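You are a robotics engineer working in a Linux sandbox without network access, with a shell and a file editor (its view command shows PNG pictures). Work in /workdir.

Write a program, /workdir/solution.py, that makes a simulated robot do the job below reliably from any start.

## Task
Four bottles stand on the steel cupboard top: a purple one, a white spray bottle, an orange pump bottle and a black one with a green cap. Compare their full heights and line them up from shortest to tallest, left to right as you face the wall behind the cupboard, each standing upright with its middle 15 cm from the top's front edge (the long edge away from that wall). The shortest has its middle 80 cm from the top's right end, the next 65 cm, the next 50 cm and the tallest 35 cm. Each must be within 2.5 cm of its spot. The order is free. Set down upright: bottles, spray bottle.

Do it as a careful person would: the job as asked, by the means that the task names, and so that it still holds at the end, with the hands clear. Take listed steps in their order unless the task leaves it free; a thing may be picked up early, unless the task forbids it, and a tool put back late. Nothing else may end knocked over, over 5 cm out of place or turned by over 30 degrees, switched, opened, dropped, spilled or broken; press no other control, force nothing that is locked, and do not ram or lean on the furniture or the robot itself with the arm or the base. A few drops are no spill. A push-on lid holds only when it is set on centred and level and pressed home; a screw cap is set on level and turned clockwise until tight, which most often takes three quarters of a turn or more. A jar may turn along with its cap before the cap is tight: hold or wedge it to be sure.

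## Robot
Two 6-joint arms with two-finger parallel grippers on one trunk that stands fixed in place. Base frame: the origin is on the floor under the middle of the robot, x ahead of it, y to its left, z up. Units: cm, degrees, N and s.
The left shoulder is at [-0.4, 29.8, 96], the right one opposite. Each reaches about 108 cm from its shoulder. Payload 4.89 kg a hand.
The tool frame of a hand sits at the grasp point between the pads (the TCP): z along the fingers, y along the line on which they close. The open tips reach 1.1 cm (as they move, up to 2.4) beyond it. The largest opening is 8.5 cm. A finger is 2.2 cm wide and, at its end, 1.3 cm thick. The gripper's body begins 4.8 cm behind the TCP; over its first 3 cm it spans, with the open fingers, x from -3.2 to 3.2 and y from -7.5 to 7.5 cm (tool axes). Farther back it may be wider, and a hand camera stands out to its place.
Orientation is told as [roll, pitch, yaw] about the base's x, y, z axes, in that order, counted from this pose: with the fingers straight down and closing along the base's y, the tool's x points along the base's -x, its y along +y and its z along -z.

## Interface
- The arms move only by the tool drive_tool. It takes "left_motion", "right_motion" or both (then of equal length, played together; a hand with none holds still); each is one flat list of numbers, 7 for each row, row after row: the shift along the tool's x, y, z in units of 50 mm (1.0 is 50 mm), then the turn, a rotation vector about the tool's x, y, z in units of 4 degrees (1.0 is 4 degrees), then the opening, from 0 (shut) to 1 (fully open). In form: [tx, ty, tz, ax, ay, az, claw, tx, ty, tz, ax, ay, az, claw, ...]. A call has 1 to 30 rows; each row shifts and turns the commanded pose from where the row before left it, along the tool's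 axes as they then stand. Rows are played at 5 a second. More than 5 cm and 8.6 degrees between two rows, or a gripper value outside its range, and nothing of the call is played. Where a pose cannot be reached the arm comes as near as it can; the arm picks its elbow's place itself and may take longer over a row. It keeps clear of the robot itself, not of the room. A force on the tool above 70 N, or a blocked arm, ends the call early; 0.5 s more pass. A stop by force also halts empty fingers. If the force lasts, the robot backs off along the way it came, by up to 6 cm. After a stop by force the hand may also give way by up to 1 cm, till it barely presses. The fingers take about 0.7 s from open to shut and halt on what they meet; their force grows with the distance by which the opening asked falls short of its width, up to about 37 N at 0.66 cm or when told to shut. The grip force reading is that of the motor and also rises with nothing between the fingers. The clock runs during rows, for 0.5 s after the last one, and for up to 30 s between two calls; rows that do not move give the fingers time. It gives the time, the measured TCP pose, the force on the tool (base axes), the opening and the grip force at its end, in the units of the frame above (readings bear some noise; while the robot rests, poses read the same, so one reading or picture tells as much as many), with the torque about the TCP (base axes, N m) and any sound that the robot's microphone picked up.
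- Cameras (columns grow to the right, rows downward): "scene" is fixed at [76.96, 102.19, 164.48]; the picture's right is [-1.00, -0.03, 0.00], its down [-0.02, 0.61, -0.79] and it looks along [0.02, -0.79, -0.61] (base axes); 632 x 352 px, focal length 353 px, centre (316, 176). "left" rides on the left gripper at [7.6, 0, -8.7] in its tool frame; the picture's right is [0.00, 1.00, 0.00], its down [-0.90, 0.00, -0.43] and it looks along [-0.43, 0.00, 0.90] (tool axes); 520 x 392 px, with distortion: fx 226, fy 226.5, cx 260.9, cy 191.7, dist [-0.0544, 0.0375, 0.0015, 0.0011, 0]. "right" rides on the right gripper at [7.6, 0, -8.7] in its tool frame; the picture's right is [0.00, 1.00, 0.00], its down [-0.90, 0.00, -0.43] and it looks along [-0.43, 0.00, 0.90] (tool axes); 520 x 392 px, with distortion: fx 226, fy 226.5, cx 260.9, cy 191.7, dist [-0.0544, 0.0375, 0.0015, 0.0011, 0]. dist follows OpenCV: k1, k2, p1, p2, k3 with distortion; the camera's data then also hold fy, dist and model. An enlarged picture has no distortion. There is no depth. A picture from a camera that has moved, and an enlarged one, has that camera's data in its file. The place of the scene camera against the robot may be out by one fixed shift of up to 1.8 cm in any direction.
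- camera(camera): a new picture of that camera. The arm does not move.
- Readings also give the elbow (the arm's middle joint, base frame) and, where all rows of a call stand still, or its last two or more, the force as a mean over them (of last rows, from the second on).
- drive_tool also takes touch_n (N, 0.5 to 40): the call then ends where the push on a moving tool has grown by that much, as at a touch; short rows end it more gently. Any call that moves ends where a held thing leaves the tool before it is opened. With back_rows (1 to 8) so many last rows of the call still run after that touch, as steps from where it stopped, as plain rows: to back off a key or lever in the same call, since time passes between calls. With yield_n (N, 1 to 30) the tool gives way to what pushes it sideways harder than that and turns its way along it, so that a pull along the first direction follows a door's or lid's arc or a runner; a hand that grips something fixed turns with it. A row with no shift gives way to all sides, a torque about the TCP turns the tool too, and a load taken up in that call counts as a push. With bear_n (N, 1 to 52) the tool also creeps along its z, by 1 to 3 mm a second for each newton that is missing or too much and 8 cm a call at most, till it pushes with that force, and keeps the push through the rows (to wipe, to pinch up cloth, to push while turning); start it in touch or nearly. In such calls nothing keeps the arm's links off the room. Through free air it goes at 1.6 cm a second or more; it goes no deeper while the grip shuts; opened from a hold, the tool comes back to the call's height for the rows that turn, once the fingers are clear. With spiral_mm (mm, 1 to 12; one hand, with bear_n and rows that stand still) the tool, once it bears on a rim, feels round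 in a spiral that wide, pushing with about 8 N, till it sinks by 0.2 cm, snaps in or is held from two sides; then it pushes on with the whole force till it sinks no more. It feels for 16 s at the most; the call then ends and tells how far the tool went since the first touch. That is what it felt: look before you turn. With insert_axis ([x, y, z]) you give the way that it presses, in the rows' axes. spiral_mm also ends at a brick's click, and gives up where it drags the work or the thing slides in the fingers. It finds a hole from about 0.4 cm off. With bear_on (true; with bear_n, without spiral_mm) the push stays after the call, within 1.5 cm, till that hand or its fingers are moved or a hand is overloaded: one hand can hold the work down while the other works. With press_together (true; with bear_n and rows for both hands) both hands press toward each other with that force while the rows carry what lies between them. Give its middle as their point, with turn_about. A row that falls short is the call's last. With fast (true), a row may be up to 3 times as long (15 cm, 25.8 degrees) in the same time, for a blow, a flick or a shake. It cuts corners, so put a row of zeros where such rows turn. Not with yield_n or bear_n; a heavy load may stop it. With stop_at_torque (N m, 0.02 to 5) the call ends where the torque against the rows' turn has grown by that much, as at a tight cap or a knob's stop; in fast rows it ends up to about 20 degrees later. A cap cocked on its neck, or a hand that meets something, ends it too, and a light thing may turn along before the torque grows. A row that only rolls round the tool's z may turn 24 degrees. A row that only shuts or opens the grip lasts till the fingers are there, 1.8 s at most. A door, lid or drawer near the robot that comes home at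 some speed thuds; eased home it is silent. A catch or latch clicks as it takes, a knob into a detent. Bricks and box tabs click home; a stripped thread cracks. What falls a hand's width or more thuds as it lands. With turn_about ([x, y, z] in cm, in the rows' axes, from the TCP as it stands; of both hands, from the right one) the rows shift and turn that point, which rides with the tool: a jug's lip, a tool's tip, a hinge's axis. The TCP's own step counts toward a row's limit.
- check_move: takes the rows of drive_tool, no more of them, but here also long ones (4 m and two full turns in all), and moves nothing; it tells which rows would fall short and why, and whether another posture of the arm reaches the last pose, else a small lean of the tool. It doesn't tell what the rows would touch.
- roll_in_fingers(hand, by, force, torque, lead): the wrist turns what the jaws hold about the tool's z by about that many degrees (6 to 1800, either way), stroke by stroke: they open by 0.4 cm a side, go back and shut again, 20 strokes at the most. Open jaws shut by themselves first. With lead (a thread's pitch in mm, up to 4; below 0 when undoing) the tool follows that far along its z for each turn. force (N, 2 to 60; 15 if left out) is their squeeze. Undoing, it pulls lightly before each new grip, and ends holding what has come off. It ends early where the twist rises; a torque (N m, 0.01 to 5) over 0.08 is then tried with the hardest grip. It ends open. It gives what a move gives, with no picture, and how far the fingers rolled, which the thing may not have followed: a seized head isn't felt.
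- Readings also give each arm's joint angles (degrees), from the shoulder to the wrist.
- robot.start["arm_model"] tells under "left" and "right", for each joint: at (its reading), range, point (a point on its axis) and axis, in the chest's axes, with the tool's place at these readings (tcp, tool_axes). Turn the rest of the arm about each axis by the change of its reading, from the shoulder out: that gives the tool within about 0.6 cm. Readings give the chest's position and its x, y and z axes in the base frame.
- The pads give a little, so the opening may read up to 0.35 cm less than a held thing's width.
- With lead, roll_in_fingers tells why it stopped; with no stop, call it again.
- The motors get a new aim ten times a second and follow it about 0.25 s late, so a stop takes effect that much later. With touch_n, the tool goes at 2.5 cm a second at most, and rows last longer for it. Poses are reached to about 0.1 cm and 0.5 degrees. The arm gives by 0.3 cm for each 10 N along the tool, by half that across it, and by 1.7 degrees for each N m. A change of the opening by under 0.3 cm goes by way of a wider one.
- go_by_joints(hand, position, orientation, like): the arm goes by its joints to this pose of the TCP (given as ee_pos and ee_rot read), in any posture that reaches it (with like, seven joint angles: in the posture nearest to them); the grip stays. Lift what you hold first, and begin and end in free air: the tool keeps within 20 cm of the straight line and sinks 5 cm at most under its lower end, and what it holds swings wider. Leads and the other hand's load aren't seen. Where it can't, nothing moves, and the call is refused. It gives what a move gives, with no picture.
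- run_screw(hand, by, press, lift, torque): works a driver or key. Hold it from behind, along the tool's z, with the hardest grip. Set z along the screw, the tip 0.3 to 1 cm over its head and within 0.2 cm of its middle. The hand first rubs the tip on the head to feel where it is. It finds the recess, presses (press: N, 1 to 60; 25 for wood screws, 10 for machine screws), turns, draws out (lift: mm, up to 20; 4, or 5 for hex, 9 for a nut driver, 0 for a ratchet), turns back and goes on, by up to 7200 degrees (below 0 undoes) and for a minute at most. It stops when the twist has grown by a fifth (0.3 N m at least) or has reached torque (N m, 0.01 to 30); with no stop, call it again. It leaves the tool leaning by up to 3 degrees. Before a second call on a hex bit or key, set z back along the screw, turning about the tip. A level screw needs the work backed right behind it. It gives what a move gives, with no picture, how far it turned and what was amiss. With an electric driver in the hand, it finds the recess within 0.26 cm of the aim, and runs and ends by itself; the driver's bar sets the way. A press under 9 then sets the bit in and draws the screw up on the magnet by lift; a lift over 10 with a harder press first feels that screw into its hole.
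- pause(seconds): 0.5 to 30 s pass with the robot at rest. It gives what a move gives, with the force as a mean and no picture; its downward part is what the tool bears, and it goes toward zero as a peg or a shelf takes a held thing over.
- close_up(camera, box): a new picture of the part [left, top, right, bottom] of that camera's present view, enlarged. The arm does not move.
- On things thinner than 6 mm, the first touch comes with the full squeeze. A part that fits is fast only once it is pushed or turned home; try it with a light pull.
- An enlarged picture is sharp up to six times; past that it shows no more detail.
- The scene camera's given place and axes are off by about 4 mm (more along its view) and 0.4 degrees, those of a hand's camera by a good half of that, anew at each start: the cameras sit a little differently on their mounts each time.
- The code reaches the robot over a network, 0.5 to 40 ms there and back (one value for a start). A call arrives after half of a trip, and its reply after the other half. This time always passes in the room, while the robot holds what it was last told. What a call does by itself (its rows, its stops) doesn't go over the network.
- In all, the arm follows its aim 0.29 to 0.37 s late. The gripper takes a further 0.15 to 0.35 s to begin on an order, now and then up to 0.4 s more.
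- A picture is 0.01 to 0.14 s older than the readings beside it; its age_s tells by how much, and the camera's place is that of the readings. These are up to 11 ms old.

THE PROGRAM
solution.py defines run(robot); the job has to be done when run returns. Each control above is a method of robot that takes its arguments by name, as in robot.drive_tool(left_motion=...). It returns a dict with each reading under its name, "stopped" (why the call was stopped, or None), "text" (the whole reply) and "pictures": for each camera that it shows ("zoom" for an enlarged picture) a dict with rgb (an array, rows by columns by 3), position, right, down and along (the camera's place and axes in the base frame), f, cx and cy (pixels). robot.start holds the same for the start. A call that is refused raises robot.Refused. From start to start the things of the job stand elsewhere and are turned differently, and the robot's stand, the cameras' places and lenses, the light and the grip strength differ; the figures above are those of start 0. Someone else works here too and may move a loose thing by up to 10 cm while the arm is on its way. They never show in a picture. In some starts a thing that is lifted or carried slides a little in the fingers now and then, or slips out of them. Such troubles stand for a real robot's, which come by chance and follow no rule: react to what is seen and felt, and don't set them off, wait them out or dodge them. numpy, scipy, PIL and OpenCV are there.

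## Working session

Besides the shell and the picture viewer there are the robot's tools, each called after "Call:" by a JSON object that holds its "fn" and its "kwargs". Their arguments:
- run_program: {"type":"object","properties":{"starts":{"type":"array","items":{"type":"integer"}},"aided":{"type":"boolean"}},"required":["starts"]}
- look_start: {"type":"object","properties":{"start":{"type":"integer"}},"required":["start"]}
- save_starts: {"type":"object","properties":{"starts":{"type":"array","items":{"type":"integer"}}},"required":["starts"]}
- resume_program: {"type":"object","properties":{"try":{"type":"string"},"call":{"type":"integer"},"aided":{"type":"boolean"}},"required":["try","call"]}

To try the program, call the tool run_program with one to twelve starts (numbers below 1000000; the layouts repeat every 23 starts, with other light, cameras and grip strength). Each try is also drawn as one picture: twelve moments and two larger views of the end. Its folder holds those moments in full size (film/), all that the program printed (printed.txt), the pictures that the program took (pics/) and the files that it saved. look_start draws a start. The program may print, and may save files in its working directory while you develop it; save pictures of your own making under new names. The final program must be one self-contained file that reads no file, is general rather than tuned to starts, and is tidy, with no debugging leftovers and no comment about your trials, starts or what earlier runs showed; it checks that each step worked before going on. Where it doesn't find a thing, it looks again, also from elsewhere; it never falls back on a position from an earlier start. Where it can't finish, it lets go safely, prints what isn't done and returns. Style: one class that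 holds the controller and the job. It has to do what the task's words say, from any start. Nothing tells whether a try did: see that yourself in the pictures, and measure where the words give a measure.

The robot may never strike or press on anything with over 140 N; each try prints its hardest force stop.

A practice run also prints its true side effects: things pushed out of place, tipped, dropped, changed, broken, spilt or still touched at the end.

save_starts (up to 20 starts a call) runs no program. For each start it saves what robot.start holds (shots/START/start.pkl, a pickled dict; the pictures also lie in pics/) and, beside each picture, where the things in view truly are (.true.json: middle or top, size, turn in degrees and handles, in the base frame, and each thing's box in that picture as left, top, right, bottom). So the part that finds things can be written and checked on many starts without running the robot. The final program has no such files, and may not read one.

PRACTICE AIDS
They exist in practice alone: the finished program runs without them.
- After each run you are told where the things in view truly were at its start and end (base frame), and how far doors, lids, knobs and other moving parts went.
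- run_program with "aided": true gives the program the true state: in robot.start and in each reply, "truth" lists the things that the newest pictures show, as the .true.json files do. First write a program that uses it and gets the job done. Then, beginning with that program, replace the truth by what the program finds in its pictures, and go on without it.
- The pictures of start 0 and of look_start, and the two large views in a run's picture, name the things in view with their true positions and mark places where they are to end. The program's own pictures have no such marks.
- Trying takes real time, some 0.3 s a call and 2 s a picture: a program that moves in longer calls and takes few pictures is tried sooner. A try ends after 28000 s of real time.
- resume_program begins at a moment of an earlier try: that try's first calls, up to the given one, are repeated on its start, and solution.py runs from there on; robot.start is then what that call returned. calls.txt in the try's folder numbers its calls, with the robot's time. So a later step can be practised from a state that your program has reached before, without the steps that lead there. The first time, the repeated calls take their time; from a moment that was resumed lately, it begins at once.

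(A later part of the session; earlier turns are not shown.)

Call:
{"fn": "run_program", "kwargs": {"starts": [20], "aided": true}}

```text
start 20: the program ran to its end; ended at 139 s after 120 calls; force stops 0; side effects: none; picture: runs/004_start20/film.png
truly, at the start (base frame, cm): hand wash bottle middle [75.7, -8.0, 96.8], turned 90.0 degrees; steel cupboard top top [84.2, 0.0, 90.0], turned -90.0 degrees; black disinfectant bottle middle [92.0, -14.9, 99.5], turned -15.0 degrees; bathroom cleaner bottle middle [95.3, 31.3, 101.5], turned 90.0 degrees; spray bottle middle [85.1, 18.0, 103.5], turned 90.0 degrees; spray bottle trigger middle [85.1, 14.4, 112.5], turned to -0.0 degrees (shut 0.0, open 20.0); hand wash bottle pump middle [75.7, -9.0, 105.8], slid to -0.0 (shut 0.0, open 1.3)
truly, at the end (base frame, cm): hand wash bottle middle [75.8, -8.1, 96.8], turned 90.0 degrees; steel cupboard top top [84.2, 0.0, 90.0], turned -90.0 degrees; black disinfectant bottle middle [91.7, -14.8, 99.5], turned -15.0 degrees; bathroom cleaner bottle middle [95.2, 31.4, 101.5], turned 89.0 degrees; spray bottle middle [85.0, 17.7, 103.5], turned 91.0 degrees; bottle cap middle [91.7, -14.8, 108.4], turned -15.0 degrees; hand wash bottle pump middle [75.8, -9.1, 105.8], slid to -0.0 (shut 0.0, open 1.3); spray bottle trigger middle [85.1, 14.0, 112.5], turned to -0.0 degrees (shut 0.0, open 20.0)
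truly, parts that move: spray bottle trigger turns from 0 (shut) to 20 (open) degrees: -0 at the start, -0 to -0 on the way, -0 at the end; hand wash bottle pump slides from 0 (shut) to 13 (open) mm: -0 at the start, -0 to -0 on the way, -0 at the end
93, -15.01, 110.89] [-0.1, -49.6, 25.0] F [-0.3, 0.6, -5.8] T [0.0, -0.02, -0.05] gap 3.07 43.5 None 128.7
    truth [{'name': 'black disinfectant bottle', 'centre': [91.7, -15.0, 100.6], 'size': [7.4, 7.4, 19.1], 'yaw': -15.0, 'tilt': 1, 'foot_top_z': [90.9, 110.2]}]
STOP stopped in row 6 (right hand): the force on the tool changed by as much as was asked; the commanded pose now lies on the row's line, as far along as the tool got
right -> [ 92.  -14.9 107.1] got [91.98, -14.91, 109.89] [-0.3, -49.6, 25.2] [4.9, 38.3, 0.0, 68.3, 154.4, 74.9, -13.5] F [0.1, 0.1, -2.6] gap 3.07 pics [] t 130.5 3.63
time: 130.5
left_ee_pos: [37.91, 45.1, 132.22]
left_ee_rot: [0.0, -44.9, -15.1]
left_wrist_force: [-0.2, -0.3, -0.2]
left_torque: [0.01, 0.01, 0.0]
left_finger_gap: 7.01
left_grasp_force: 0.1
left_joint angles: [-77.5, -45.5, 0.0, 97.7, 49.6, 45.1, -93.7]
left_elbow: [0.21, 12.14, 125.86]
right_ee_pos: [91.98, -14.91, 109.89]
right_ee_rot: [-0.3, -49.6, 25.2]
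right_wrist_force: [0.1, 0.1, -2.6]
right_torque: [-0.06, -0.01, 0.03]
right_finger_gap: 3.07
right_grasp_force: 43.8
right_joint angles: [4.9, 38.3, 0.0, 68.3, 154.4, 74.9, -13.5]
right_elbow: [32.0, -39.17, 129.58]
right joints allow a turn about the tool's z of: [180.0, -160.0]
chest position: [0.01, -0.01, 96.0]
chest axes: [[1.0, 0.0, -0.0001], [0.0, 1.0, 0.0], [0.0001, 0.0, 1.0]]
stopped in row 6 (right hand): the force on the tool changed by as much as was asked; the commanded pose now lies on the row's line, as far along as the tool got
    pause [91.98, -14.91, 109.89] [-0.3, -49.6, 25.2] F [0.5, -0.5, -4.0] T [-0.06, -0.05, 0.0] gap 3.07 43.7 None 131.6
    pause [91.98, -14.91, 109.89] [-0.2, -49.6, 25.1] F [0.5, -0.6, -4.1] T [-0.05, 0.01, 0.01] gap 3.07 43.9 None 132.7
    claw 0.82 [92.0, -14.93, 109.92] [0.0, -49.7, 24.9] F [-0.4, 0.3, 0.1] T [-0.02, 0.02, 0.0] gap 7.01 0.1 None 134.2
    pause [92.0, -14.92, 109.92] [0.0, -49.7, 24.9] F [-0.5, -0.7, 0.0] T [0.02, 0.02, 0.01] gap 7.01 0.1 None 135.3
right -> [ 83.67 -18.78 115.81] got [83.61, -18.85, 115.67] [0.0, -50.0, 25.4] [1.7, 23.5, 0.0, 82.9, 154.0, 72.1, -15.7] F [0.7, -0.7, 0.7] gap 7.01 pics [] t 137.2 2.11
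    truth [{'name': 'black disinfectant bottle', 'centre': [91.7, -14.8, 99.5], 'size': [7.4, 7.4, 19.1], 'yaw': -15.0, 'tilt': 0, 'foot_top_z': [90.0, 109.1]}]
right -> [ 83.67 -18.78 130.  ] got [83.94, -18.62, 130.34] [0.0, -49.9, 24.9] [2.0, 21.9, 0.0, 63.6, 133.0, 72.7, -15.2] F [0.2, 0.1, -0.1] gap 7.01 pics [] t 139.0 1.61
```

```bash
cd /workdir; grep -v -E '^(left_|right_|chest|time|left joints|right joints)' runs/004_start20/printed.txt | cut -c1-220; python3 - <<'E'
import pickle,cv2,numpy as np
def L(n,f=1): 
    im=pickle.load(open(f'runs/004_start20/{n}.pkl','rb'))['pic']['rgb'][::f,::f,::-1]
    return im
cv2.imwrite('v/a.png',np.vstack([np.hstack([L(f'{n}{k}_hand',-1) for k in range(4)]) for n in ['spray','bathroom','hand','black']]))
cv2.imwrite('v/b.png',np.vstack([np.hstack([L(f'{n}{k}_scene') for k in range(3)]) for n in ['spray','bathroom','hand','black']]))
E
```

```text
right -> [ 38. -45. 132.] got [38.0, -44.95, 132.06] [0.0, -45.1, 14.9] [-77.2, -45.8, 0.0, 98.3, 50.4, 45.0, -93.0] F [0.4, 0.7, 0.8] gap 8.5 pics [] t 2.7 3.39
left -> [ 38.  45. 132.] got [37.96, 44.83, 131.94] [0.3, -45.2, -15.2] [-77.3, -46.1, 0.0, 98.6, 50.3, 44.8, -93.3] F [0.0, -0.4, 0.6] gap 8.48 pics [] t 4.8 2.32
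== spray bottle
left -> [ 74.    19.96 130.  ] got [74.13, 20.02, 129.84] [-0.4, -69.8, -9.5] [5.7, 7.8, 0.0, 95.9, 173.4, 86.1, -1.3] F [-0.1, 0.7, -0.3] gap 6.04 pics [] t 8.2 3.65
left -> [ 74.    19.96 111.8 ] got [73.81, 19.95, 111.79] [-0.4, -69.9, -9.5] [5.8, 19.0, 0.0, 111.6, 200.4, 86.1, -1.3] F [0.1, -0.4, -0.9] gap 6.04 pics [] t 10.0 2.39
    pause [73.82, 19.94, 111.78] [-0.4, -69.8, -9.5] F [-0.1, -0.8, 0.7] T [0.0, 0.01, -0.03] gap 6.04 0.2 None 11.2
    pause [73.82, 19.94, 111.78] [-0.4, -69.8, -9.5] F [-0.8, -0.4, 1.0] T [-0.01, 0.02, -0.02] gap 6.04 0.0 None 12.3
left -> [ 81.4   18.65 109.07] got [81.44, 18.72, 109.29] [0.0, -70.2, -9.9] [6.3, 29.7, 0.0, 99.5, 199.4, 86.6, -1.2] F [-0.4, 0.2, -0.1] gap 6.04 pics [] t 14.0 1.84
    pause [81.43, 18.73, 109.25] [0.0, -70.2, -9.9] F [-0.3, -0.6, 0.2] T [0.03, 0.01, 0.0] gap 6.04 0.0 None 15.1
left -> [ 85.1  18.  107.7] got [85.11, 18.0, 107.71] [0.0, -70.2, -10.4] [6.5, 35.1, 0.0, 93.2, 198.5, 86.3, -1.3] F [0.2, 0.1, -0.7] gap 6.04 pics [] t 16.8 2.05
    pause [85.11, 18.0, 107.71] [0.0, -70.2, -10.4] F [-0.6, -0.1, 0.0] T [-0.01, -0.02, -0.02] gap 6.04 0.0 None 17.9
    truth [{'name': 'spray bottle', 'centre': [85.1, 18.0, 103.5], 'size': [11.1, 5.8, 27.0], 'yaw': 90.0, 'tilt': 0, 'foot_top_z': [90.0, 117.0]}, {'name': 'spray bottle trigger', 'centre': [85.1, 14.4, 112.5], 'handles
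    claw 0.52 [85.09, 18.04, 107.78] [0.4, -70.3, -10.7] F [0.4, 2.4, 1.9] T [0.08, -0.01, 0.0] gap 4.47 1.0 None 19.2
STOP stopped in row 5 (left hand): the held thing left the tool; the commanded pose is now the measured one
left -> [ 85.1  18.  109.2] got [85.17, 18.03, 108.78] [0.5, -69.9, -10.8] [6.5, 34.1, 0.0, 92.7, 196.7, 86.4, -1.5] F [0.0, 1.9, 3.1] gap 3.47 pics [] t 20.8 2.66
    pause [85.16, 18.03, 108.77] [0.7, -69.9, -11.0] F [0.5, 2.3, 2.9] T [0.09, -0.01, -0.03] gap 3.47 1.3 None 22.0
    claw 0.00 [85.12, 18.08, 108.82] [1.0, -70.0, -11.3] F [0.6, 2.5, 2.9] T [0.03, 0.0, 0.04] gap 3.04 43.6 None 23.4
    pause [85.12, 18.07, 108.82] [1.0, -70.0, -11.3] F [0.8, 2.1, 3.9] T [0.01, 0.01, 0.0] gap 3.04 43.5 None 24.6
    truth [{'name': 'spray bottle', 'centre': [85.0, 17.9, 103.5], 'size': [11.1, 5.8, 27.0], 'yaw': 90.0, 'tilt': 0, 'foot_top_z': [90.0, 117.1]}, {'name': 'spray bottle trigger', 'centre': [85.0, 14.2, 112.5], 'handles
left -> [ 85.1  18.  112.2] got [85.24, 17.99, 112.04] [-0.8, -69.9, -9.2] [6.6, 31.7, 0.0, 91.0, 192.5, 86.8, -0.9] F [0.0, -0.3, -8.5] gap 3.04 pics [] t 26.7 3.72
    pause [85.24, 17.99, 112.03] [-0.8, -69.8, -9.2] F [-0.5, 0.3, -8.0] T [0.01, 0.05, 0.03] gap 3.04 43.8 None 27.8
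    pause [85.24, 17.99, 112.04] [-0.8, -69.8, -9.2] F [-0.2, 0.5, -7.6] T [0.01, 0.04, 0.01] gap 3.04 44.0 None 28.9
    truth [{'name': 'spray bottle', 'centre': [85.1, 17.8, 106.7], 'size': [11.1, 5.8, 27.0], 'yaw': 91.0, 'tilt': 0, 'foot_top_z': [93.2, 120.2]}, {'name': 'spray bottle trigger', 'centre': [85.2, 14.1, 115.8], 'handles
STOP stopped in row 13 (left hand): the force on the tool changed by as much as was asked; the commanded pose now lies on the row's line, as far along as the tool got
left -> [ 85.1  18.  108.2] got [85.12, 17.96, 108.79] [-0.9, -69.9, -9.0] [6.6, 34.1, 0.0, 92.7, 196.6, 86.8, -0.8] F [0.3, 0.8, -4.1] gap 3.04 pics [] t 32.2 4.98
stopped in row 13 (left hand): the force on the tool changed by as much as was asked; the commanded pose now lies on the row's line, as far along as the tool got
    pause [85.12, 17.96, 108.79] [-0.9, -69.9, -9.0] F [0.4, 0.5, -4.9] T [-0.01, -0.02, 0.01] gap 3.04 43.9 None 33.4
    pause [85.12, 17.96, 108.79] [-0.9, -69.9, -9.0] F [1.2, -0.8, -4.8] T [-0.02, 0.04, -0.02] gap 3.04 43.6 None 34.5
    claw 0.42 [85.12, 17.92, 108.82] [-0.1, -70.2, -9.8] F [0.6, 0.8, -0.3] T [0.03, 0.01, -0.01] gap 3.64 0.1 None 35.8
left -> [ 85.1  18.  107.7] got [84.97, 18.09, 107.77] [-0.3, -70.2, -9.7] [6.5, 34.9, 0.0, 93.5, 198.6, 86.8, -1.1] F [0.7, -0.8, 1.4] gap 4.45 pics [] t 37.2 2.22
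    claw 0.71 [85.0, 18.08, 107.65] [0.2, -69.7, -10.2] F [0.4, 0.3, -0.3] T [0.0, 0.02, 0.01] gap 6.02 0.0 None 38.5
    pause [85.0, 18.08, 107.65] [0.2, -69.7, -10.2] F [-0.2, 0.1, 0.7] T [0.01, -0.01, -0.01] gap 6.02 0.0 None 39.6
left -> [ 74.    19.96 111.8 ] got [74.01, 19.98, 111.71] [0.2, -70.0, -10.2] [5.8, 19.3, 0.0, 111.4, 200.6, 86.1, -1.5] F [-0.5, -0.7, 0.1] gap 6.02 pics [] t 41.5 2.1
    truth [{'name': 'spray bottle', 'centre': [85.0, 17.7, 103.5], 'size': [11.1, 5.8, 27.0], 'yaw': 91.0, 'tilt': 0, 'foot_top_z': [90.0, 117.0]}, {'name': 'spray bottle trigger', 'centre': [85.1, 14.0, 112.5], 'handles
left -> [ 74.    19.96 130.  ] got [73.96, 19.83, 129.99] [0.2, -69.9, -10.2] [6.0, 7.7, 0.0, 95.9, 173.4, 86.3, -1.4] F [0.4, 0.5, 0.6] gap 6.02 pics [] t 43.4 1.79
== bathroom cleaner bottle
left -> [ 84.91  31.3  130.  ] got [84.8, 31.37, 130.07] [-0.3, -60.3, 0.0] [-2.9, 18.0, 0.0, 76.5, 154.8, 87.2, -1.4] F [-0.3, 0.2, 0.4] gap 7.02 pics [] t 45.1 1.78
left -> [ 84.91  31.3  117.6 ] got [85.1, 31.39, 117.56] [-0.4, -60.2, 0.6] [-2.7, 22.2, 0.0, 89.3, 171.6, 87.8, -1.1] F [-0.2, -0.8, 0.4] gap 7.02 pics [] t 46.5 1.84
    pause [85.1, 31.39, 117.52] [-0.4, -60.0, 0.6] F [-0.1, -0.4, -0.1] T [-0.02, 0.01, 0.0] gap 7.02 0.2 None 47.7
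    pause [85.1, 31.39, 117.51] [-0.4, -60.0, 0.6] F [-0.8, -0.4, 0.5] T [-0.02, -0.02, 0.0] gap 7.02 0.0 None 48.8
left -> [ 91.84  31.3  113.6 ] got [91.83, 31.3, 113.58] [0.6, -59.7, -0.8] [-2.4, 32.8, 0.0, 79.1, 171.6, 87.9, -1.6] F [-0.8, -1.3, -0.5] gap 7.02 pics [] t 50.3 1.78
    pause [91.81, 31.31, 113.59] [0.6, -59.8, -0.8] F [0.1, 0.5, 0.4] T [-0.02, 0.01, 0.02] gap 7.02 0.0 None 51.4
left -> [ 95.3  31.3 111.6] got [95.3, 31.2, 111.84] [-0.2, -60.2, 0.5] [-2.1, 38.3, 0.0, 72.9, 171.3, 88.3, -0.8] F [0.7, 0.5, 0.4] gap 7.02 pics [] t 53.1 1.99
    pause [95.3, 31.21, 111.82] [-0.2, -60.2, 0.5] F [-0.5, 0.0, 0.3] T [0.0, -0.02, 0.01] gap 7.02 0.1 None 54.2
    truth [{'name': 'bathroom cleaner bottle', 'centre': [95.3, 31.3, 101.5], 'size': [7.8, 4.5, 23.0], 'yaw': 90.0, 'tilt': 0, 'foot_top_z': [90.0, 113.0]}]
    claw 0.00 [95.32, 31.27, 111.83] [-0.3, -60.2, 0.6] F [-0.7, 0.2, 0.1] T [0.01, -0.03, -0.01] gap 3.55 42.9 None 56.4
    pause [95.32, 31.27, 111.83] [-0.3, -60.2, 0.5] F [-0.8, 0.6, 0.2] T [-0.01, -0.01, 0.03] gap 3.55 43.2 None 57.5
    truth [{'name': 'bathroom cleaner bottle', 'centre': [95.3, 31.3, 101.5], 'size': [7.8, 4.5, 23.0], 'yaw': 90.0, 'tilt': 0, 'foot_top_z': [90.0, 113.0]}]
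left -> [ 95.3  31.3 114.6] got [95.29, 31.22, 114.49] [-0.3, -60.1, 0.1] [-2.3, 36.9, 0.0, 71.0, 168.1, 87.8, -1.1] F [0.7, -0.1, -5.8] gap 3.55 pics [] t 59.3 3.49
    pause [95.29, 31.21, 114.47] [-0.3, -60.1, 0.0] F [0.2, -0.4, -5.5] T [-0.02, 0.01, 0.01] gap 3.55 43.1 None 60.4
    pause [95.29, 31.22, 114.47] [-0.3, -60.1, 0.0] F [0.5, 0.2, -5.4] T [0.01, -0.01, -0.02] gap 3.55 42.5 None 61.5
    truth [{'name': 'bathroom cleaner bottle', 'centre': [95.3, 31.2, 104.1], 'size': [7.8, 4.5, 23.0], 'yaw': 90.0, 'tilt': 0, 'foot_top_z': [92.6, 115.6]}]
STOP stopped in row 11 (left hand): the force on the tool changed by as much as was asked; the commanded pose now lies on the row's line, as far along as the tool got
left -> [ 95.3  31.3 110.6] got [95.29, 31.33, 111.84] [-0.3, -60.1, 0.1] [-2.4, 38.2, 0.0, 73.0, 171.2, 87.7, -1.2] F [-0.7, -0.2, -2.9] gap 3.55 pics [] t 64.4 4.39
stopped in row 11 (left hand): the force on the tool changed by as much as was asked; the commanded pose now lies on the row's line, as far along as the tool got
    pause [95.3, 31.33, 111.84] [-0.3, -60.1, 0.1] F [-0.5, 0.7, -4.2] T [-0.01, 0.02, -0.02] gap 3.55 43.3 None 65.5
    pause [95.3, 31.34, 111.84] [-0.3, -60.1, 0.1] F [-0.6, -0.1, -4.1] T [-0.03, 0.03, -0.01] gap 3.55 43.1 None 66.7
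    claw 0.82 [95.3, 31.33, 111.85] [0.7, -60.0, -0.8] F [-0.2, 0.4, 1.0] T [0.0, 0.01, 0.02] gap 7.01 0.1 None 68.1
    pause [95.3, 31.33, 111.84] [0.7, -60.0, -0.8] F [-0.5, 0.2, 0.1] T [0.01, -0.04, 0.03] gap 7.01 0.1 None 69.3
left -> [ 84.91  31.3  117.6 ] got [84.84, 31.31, 117.53] [-0.3, -59.8, 0.4] [-2.6, 21.9, 0.0, 89.6, 171.3, 87.8, -1.1] F [0.2, 0.5, -0.7] gap 7.01 pics [] t 71.1 1.83
    truth [{'name': 'bathroom cleaner bottle', 'centre': [95.2, 31.4, 101.5], 'size': [7.8, 4.5, 23.0], 'yaw': 89.0, 'tilt': 0, 'foot_top_z': [90.0, 113.0]}]
left -> [ 84.91  31.3  130.  ] got [84.96, 31.41, 130.14] [-0.2, -60.0, 0.4] [-2.7, 18.3, 0.0, 75.8, 154.0, 87.8, -1.2] F [0.4, -0.5, 0.2] gap 7.01 pics [] t 72.9 2.23
left -> [ 38.  45. 132.] got [37.93, 45.06, 132.22] [0.5, -45.3, -15.2] [-77.9, -45.9, 0.0, 97.9, 49.6, 44.8, -93.9] F [-0.4, -0.5, 1.0] gap 7.01 pics [] t 76.3 4.89
== hand wash bottle
right -> [ 65.47  -9.8  130.  ] got [65.43, -9.7, 129.86] [0.3, -60.0, 9.8] [20.3, 3.2, 0.0, 94.2, 157.0, 98.8, 5.3] F [-0.2, -0.1, 0.3] gap 6.53 pics [] t 80.5 4.39
right -> [ 65.47  -9.8  108.2 ] got [65.32, -9.82, 108.3] [-0.7, -60.0, 10.6] [20.3, 15.2, 0.0, 114.9, 189.6, 99.0, 4.9] F [0.8, 0.0, -0.4] gap 6.53 pics [] t 83.4 3.73
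    pause [65.32, -9.81, 108.3] [-0.7, -60.0, 10.6] F [0.3, 0.2, -0.4] T [0.01, 0.02, -0.03] gap 6.53 0.0 None 84.6
    pause [65.32, -9.81, 108.3] [-0.7, -60.0, 10.6] F [0.1, 0.3, 0.5] T [0.01, 0.01, -0.04] gap 6.53 0.0 None 85.7
right -> [ 72.29  -8.6  104.2 ] got [72.4, -8.76, 104.22] [0.3, -59.8, 9.7] [18.6, 26.2, 0.0, 106.0, 191.8, 97.4, 4.5] F [0.2, 0.0, -0.3] gap 6.53 pics [] t 87.4 2.06
    pause [72.39, -8.77, 104.2] [0.3, -59.9, 9.7] F [-0.9, -0.3, 0.1] T [-0.03, 0.02, 0.0] gap 6.53 0.1 None 88.5
right -> [ 75.7  -8.  102.2] got [75.74, -7.94, 102.18] [0.3, -59.8, 9.7] [18.3, 31.6, 0.0, 101.0, 192.1, 97.1, 4.3] F [0.4, 0.3, 0.2] gap 6.53 pics [] t 90.0 1.52
    pause [75.71, -7.92, 102.23] [0.3, -59.9, 9.7] F [-0.3, -0.5, -0.7] T [0.01, -0.02, 0.01] gap 6.53 0.0 None 91.1
    truth [{'name': 'hand wash bottle', 'centre': [75.7, -8.0, 96.8], 'size': [7.8, 5.0, 13.7], 'yaw': 90.0, 'tilt': 0, 'foot_top_z': [90.0, 103.7]}, {'name': 'hand wash bottle pump', 'centre': [75.7, -9.0, 105.8], 'hand
    claw 0.00 [75.71, -7.93, 102.23] [0.4, -59.9, 9.7] F [-0.5, 0.9, 0.5] T [0.0, -0.01, 0.01] gap 2.99 43.7 None 92.8
    pause [75.71, -7.93, 102.23] [0.4, -59.9, 9.7] F [0.1, 0.1, 1.1] T [0.03, -0.04, -0.01] gap 2.99 44.6 None 94.0
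    truth [{'name': 'hand wash bottle', 'centre': [75.7, -8.0, 96.9], 'size': [7.8, 5.0, 13.7], 'yaw': 90.0, 'tilt': 0, 'foot_top_z': [90.0, 103.7]}, {'name': 'hand wash bottle pump', 'centre': [75.7, -8.9, 105.9], 'hand
right -> [ 75.7  -8.  105.2] got [75.76, -7.92, 105.22] [-0.6, -60.2, 10.5] [18.4, 29.0, 0.0, 99.8, 188.7, 97.5, 4.0] F [-0.2, -0.8, -2.9] gap 2.99 pics [] t 95.7 2.58
    pause [75.75, -7.94, 105.2] [-0.5, -60.1, 10.4] F [0.1, 0.4, -2.1] T [0.01, -0.03, 0.02] gap 2.99 43.8 None 96.9
    pause [75.75, -7.94, 105.2] [-0.5, -60.1, 10.4] F [0.2, 0.2, -2.7] T [0.02, -0.02, 0.02] gap 2.99 43.8 None 98.0
    truth [{'name': 'hand wash bottle', 'centre': [75.8, -8.0, 99.8], 'size': [7.8, 5.0, 13.7], 'yaw': 90.0, 'tilt': 1, 'foot_top_z': [92.9, 106.7]}, {'name': 'hand wash bottle pump', 'centre': [75.7, -8.9, 108.8], 'hand
STOP stopped in row 13 (right hand): the force on the tool changed by as much as was asked; the commanded pose now lies on the row's line, as far along as the tool got
right -> [ 75.7  -8.  101.2] got [75.76, -8.0, 102.24] [-0.5, -60.1, 10.4] [18.4, 31.6, 0.0, 101.0, 192.4, 97.4, 4.0] F [-0.8, -0.4, -2.8] gap 2.99 pics [] t 101.2 4.94
stopped in row 13 (right hand): the force on the tool changed by as much as was asked; the commanded pose now lies on the row's line, as far along as the tool got
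    pause [75.77, -8.0, 102.28] [-0.5, -60.2, 10.4] F [-0.6, 0.4, -2.6] T [0.05, -0.01, -0.02] gap 2.99 43.2 None 102.3
    pause [75.77, -8.0, 102.28] [-0.5, -60.1, 10.4] F [-0.3, -0.2, -2.4] T [0.0, -0.01, 0.01] gap 2.99 43.6 None 103.4
    claw 0.76 [75.77, -8.0, 102.28] [-0.5, -60.2, 10.4] F [0.4, 0.4, 0.3] T [0.02, 0.0, -0.01] gap 6.56 0.1 None 104.9
    pause [75.77, -8.0, 102.28] [-0.5, -60.1, 10.4] F [-0.3, 0.0, 0.1] T [0.01, -0.03, -0.02] gap 6.56 0.0 None 106.0
right -> [ 65.47  -9.8  108.2 ] got [65.38, -9.83, 108.23] [0.6, -59.9, 9.5] [20.1, 15.2, 0.0, 114.9, 189.6, 98.5, 5.3] F [0.5, 0.1, 0.3] gap 6.56 pics [] t 108.1 1.85
    truth [{'name': 'hand wash bottle', 'centre': [75.8, -8.1, 96.8], 'size': [7.8, 5.0, 13.7], 'yaw': 90.0, 'tilt': 0, 'foot_top_z': [90.0, 103.7]}, {'name': 'hand wash bottle pump', 'centre': [75.8, -9.1, 105.8], 'hand
right -> [ 65.47  -9.8  130.  ] got [65.51, -9.82, 130.02] [-0.5, -60.0, 10.4] [20.2, 3.2, 0.0, 94.0, 156.8, 98.9, 4.9] F [-0.4, -0.1, 0.1] gap 6.56 pics [] t 110.4 1.93
== black disinfectant bottle
right -> [ 83.67 -18.78 130.  ] got [83.74, -18.73, 130.0] [0.5, -50.1, 24.7] [1.8, 21.5, 0.0, 64.8, 133.8, 72.1, -15.2] F [-0.1, -0.1, 0.6] gap 7.04 pics [] t 112.3 1.61
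right -> [ 83.67 -18.78 115.81] got [83.23, -18.75, 115.64] [-0.3, -50.1, 25.2] [2.0, 23.1, 0.0, 83.8, 154.7, 72.7, -15.4] F [0.4, 0.3, 0.8] gap 7.04 pics [] t 114.0 1.48
    pause [83.24, -18.76, 115.69] [-0.3, -50.1, 25.2] F [0.2, -0.7, 0.2] T [-0.03, -0.04, -0.04] gap 7.04 0.0 None 115.1
    pause [83.24, -18.76, 115.68] [-0.3, -50.1, 25.2] F [-0.4, -1.3, 0.6] T [0.04, 0.02, -0.04] gap 7.04 0.0 None 116.2
right -> [ 89.22 -16.19 110.67] got [89.67, -16.18, 110.72] [-0.3, -50.0, 25.2] [3.9, 34.4, 0.0, 73.8, 156.3, 74.2, -14.0] F [0.4, 0.0, 0.6] gap 7.04 pics [] t 117.9 1.37
    pause [89.66, -16.21, 110.72] [-0.3, -50.1, 25.2] F [-0.1, 0.6, 0.2] T [0.0, -0.01, 0.01] gap 7.04 0.0 None 119.0
right -> [ 92.  -14.9 108.1] got [91.9, -14.93, 108.14] [0.6, -49.7, 24.5] [4.7, 39.0, 0.0, 69.9, 156.7, 74.4, -13.1] F [0.0, -0.2, 0.4] gap 7.04 pics [] t 120.5 1.36
    pause [91.9, -14.93, 108.14] [0.6, -49.8, 24.5] F [0.4, 0.3, -0.2] T [0.02, 0.02, 0.02] gap 7.04 0.1 None 121.6
    truth [{'name': 'black disinfectant bottle', 'centre': [92.0, -14.9, 99.5], 'size': [7.4, 7.4, 19.1], 'yaw': -15.0, 'tilt': 0, 'foot_top_z': [90.0, 109.1]}]
    claw 0.00 [91.92, -14.89, 108.33] [0.3, -50.1, 24.8] F [1.1, 1.3, 3.1] T [-0.05, -0.15, 0.02] gap 3.06 44.0 None 123.4
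    pause [91.92, -14.89, 108.33] [0.3, -50.2, 24.7] F [1.9, 0.9, 1.9] T [-0.01, -0.19, 0.0] gap 3.06 44.3 None 124.5
    truth [{'name': 'black disinfectant bottle', 'centre': [91.9, -14.9, 99.6], 'size': [7.4, 7.4, 19.1], 'yaw': -14.0, 'tilt': 0, 'foot_top_z': [90.0, 109.1]}]
right -> [ 92.  -14.9 111.1] got [91.91, -15.04, 110.88] [-0.1, -49.6, 25.0] [4.8, 37.8, 0.0, 67.7, 153.2, 74.8, -13.5] F [-0.4, 0.4, -5.0] gap 3.07 pics [] t 126.4 3.68
    pause [91.93, -15.01, 110.89] [-0.1, -49.6, 25.0] F [0.8, -0.4, -6.0] T [0.02, -0.02, -0.06] gap 3.07 43.6 None 127.5
    pause [91.93, -15.01, 110.89] [-0.1, -49.6, 25.0] F [-0.3, 0.6, -5.8] T [0.0, -0.02, -0.05] gap 3.07 43.5 None 128.7
    truth [{'name': 'black disinfectant bottle', 'centre': [91.7, -15.0, 100.6], 'size': [7.4, 7.4, 19.1], 'yaw': -15.0, 'tilt': 1, 'foot_top_z': [90.9, 110.2]}]
STOP stopped in row 6 (right hand): the force on the tool changed by as much as was asked; the commanded pose now lies on the row's line, as far along as the tool got
right -> [ 92.  -14.9 107.1] got [91.98, -14.91, 109.89] [-0.3, -49.6, 25.2] [4.9, 38.3, 0.0, 68.3, 154.4, 74.9, -13.5] F [0.1, 0.1, -2.6] gap 3.07 pics [] t 130.5 3.63
stopped in row 6 (right hand): the force on the tool changed by as much as was asked; the commanded pose now lies on the row's line, as far along as the tool got
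    pause [91.98, -14.91, 109.89] [-0.3, -49.6, 25.2] F [0.5, -0.5, -4.0] T [-0.06, -0.05, 0.0] gap 3.07 43.7 None 131.6
    pause [91.98, -14.91, 109.89] [-0.2, -49.6, 25.1] F [0.5, -0.6, -4.1] T [-0.05, 0.01, 0.01] gap 3.07 43.9 None 132.7
    claw 0.82 [92.0, -14.93, 109.92] [0.0, -49.7, 24.9] F [-0.4, 0.3, 0.1] T [-0.02, 0.02, 0.0] gap 7.01 0.1 None 134.2
    pause [92.0, -14.92, 109.92] [0.0, -49.7, 24.9] F [-0.5, -0.7, 0.0] T [0.02, 0.02, 0.01] gap 7.01 0.1 None 135.3
right -> [ 83.67 -18.78 115.81] got [83.61, -18.85, 115.67] [0.0, -50.0, 25.4] [1.7, 23.5, 0.0, 82.9, 154.0, 72.1, -15.7] F [0.7, -0.7, 0.7] gap 7.01 pics [] t 137.2 2.11
    truth [{'name': 'black disinfectant bottle', 'centre': [91.7, -14.8, 99.5], 'size': [7.4, 7.4, 19.1], 'yaw': -15.0, 'tilt': 0, 'foot_top_z': [90.0, 109.1]}]
right -> [ 83.67 -18.78 130.  ] got [83.94, -18.62, 130.34] [0.0, -49.9, 24.9] [2.0, 21.9, 0.0, 63.6, 133.0, 72.7, -15.2] F [0.2, 0.1, -0.1] gap 7.01 pics [] t 139.0 1.61
```

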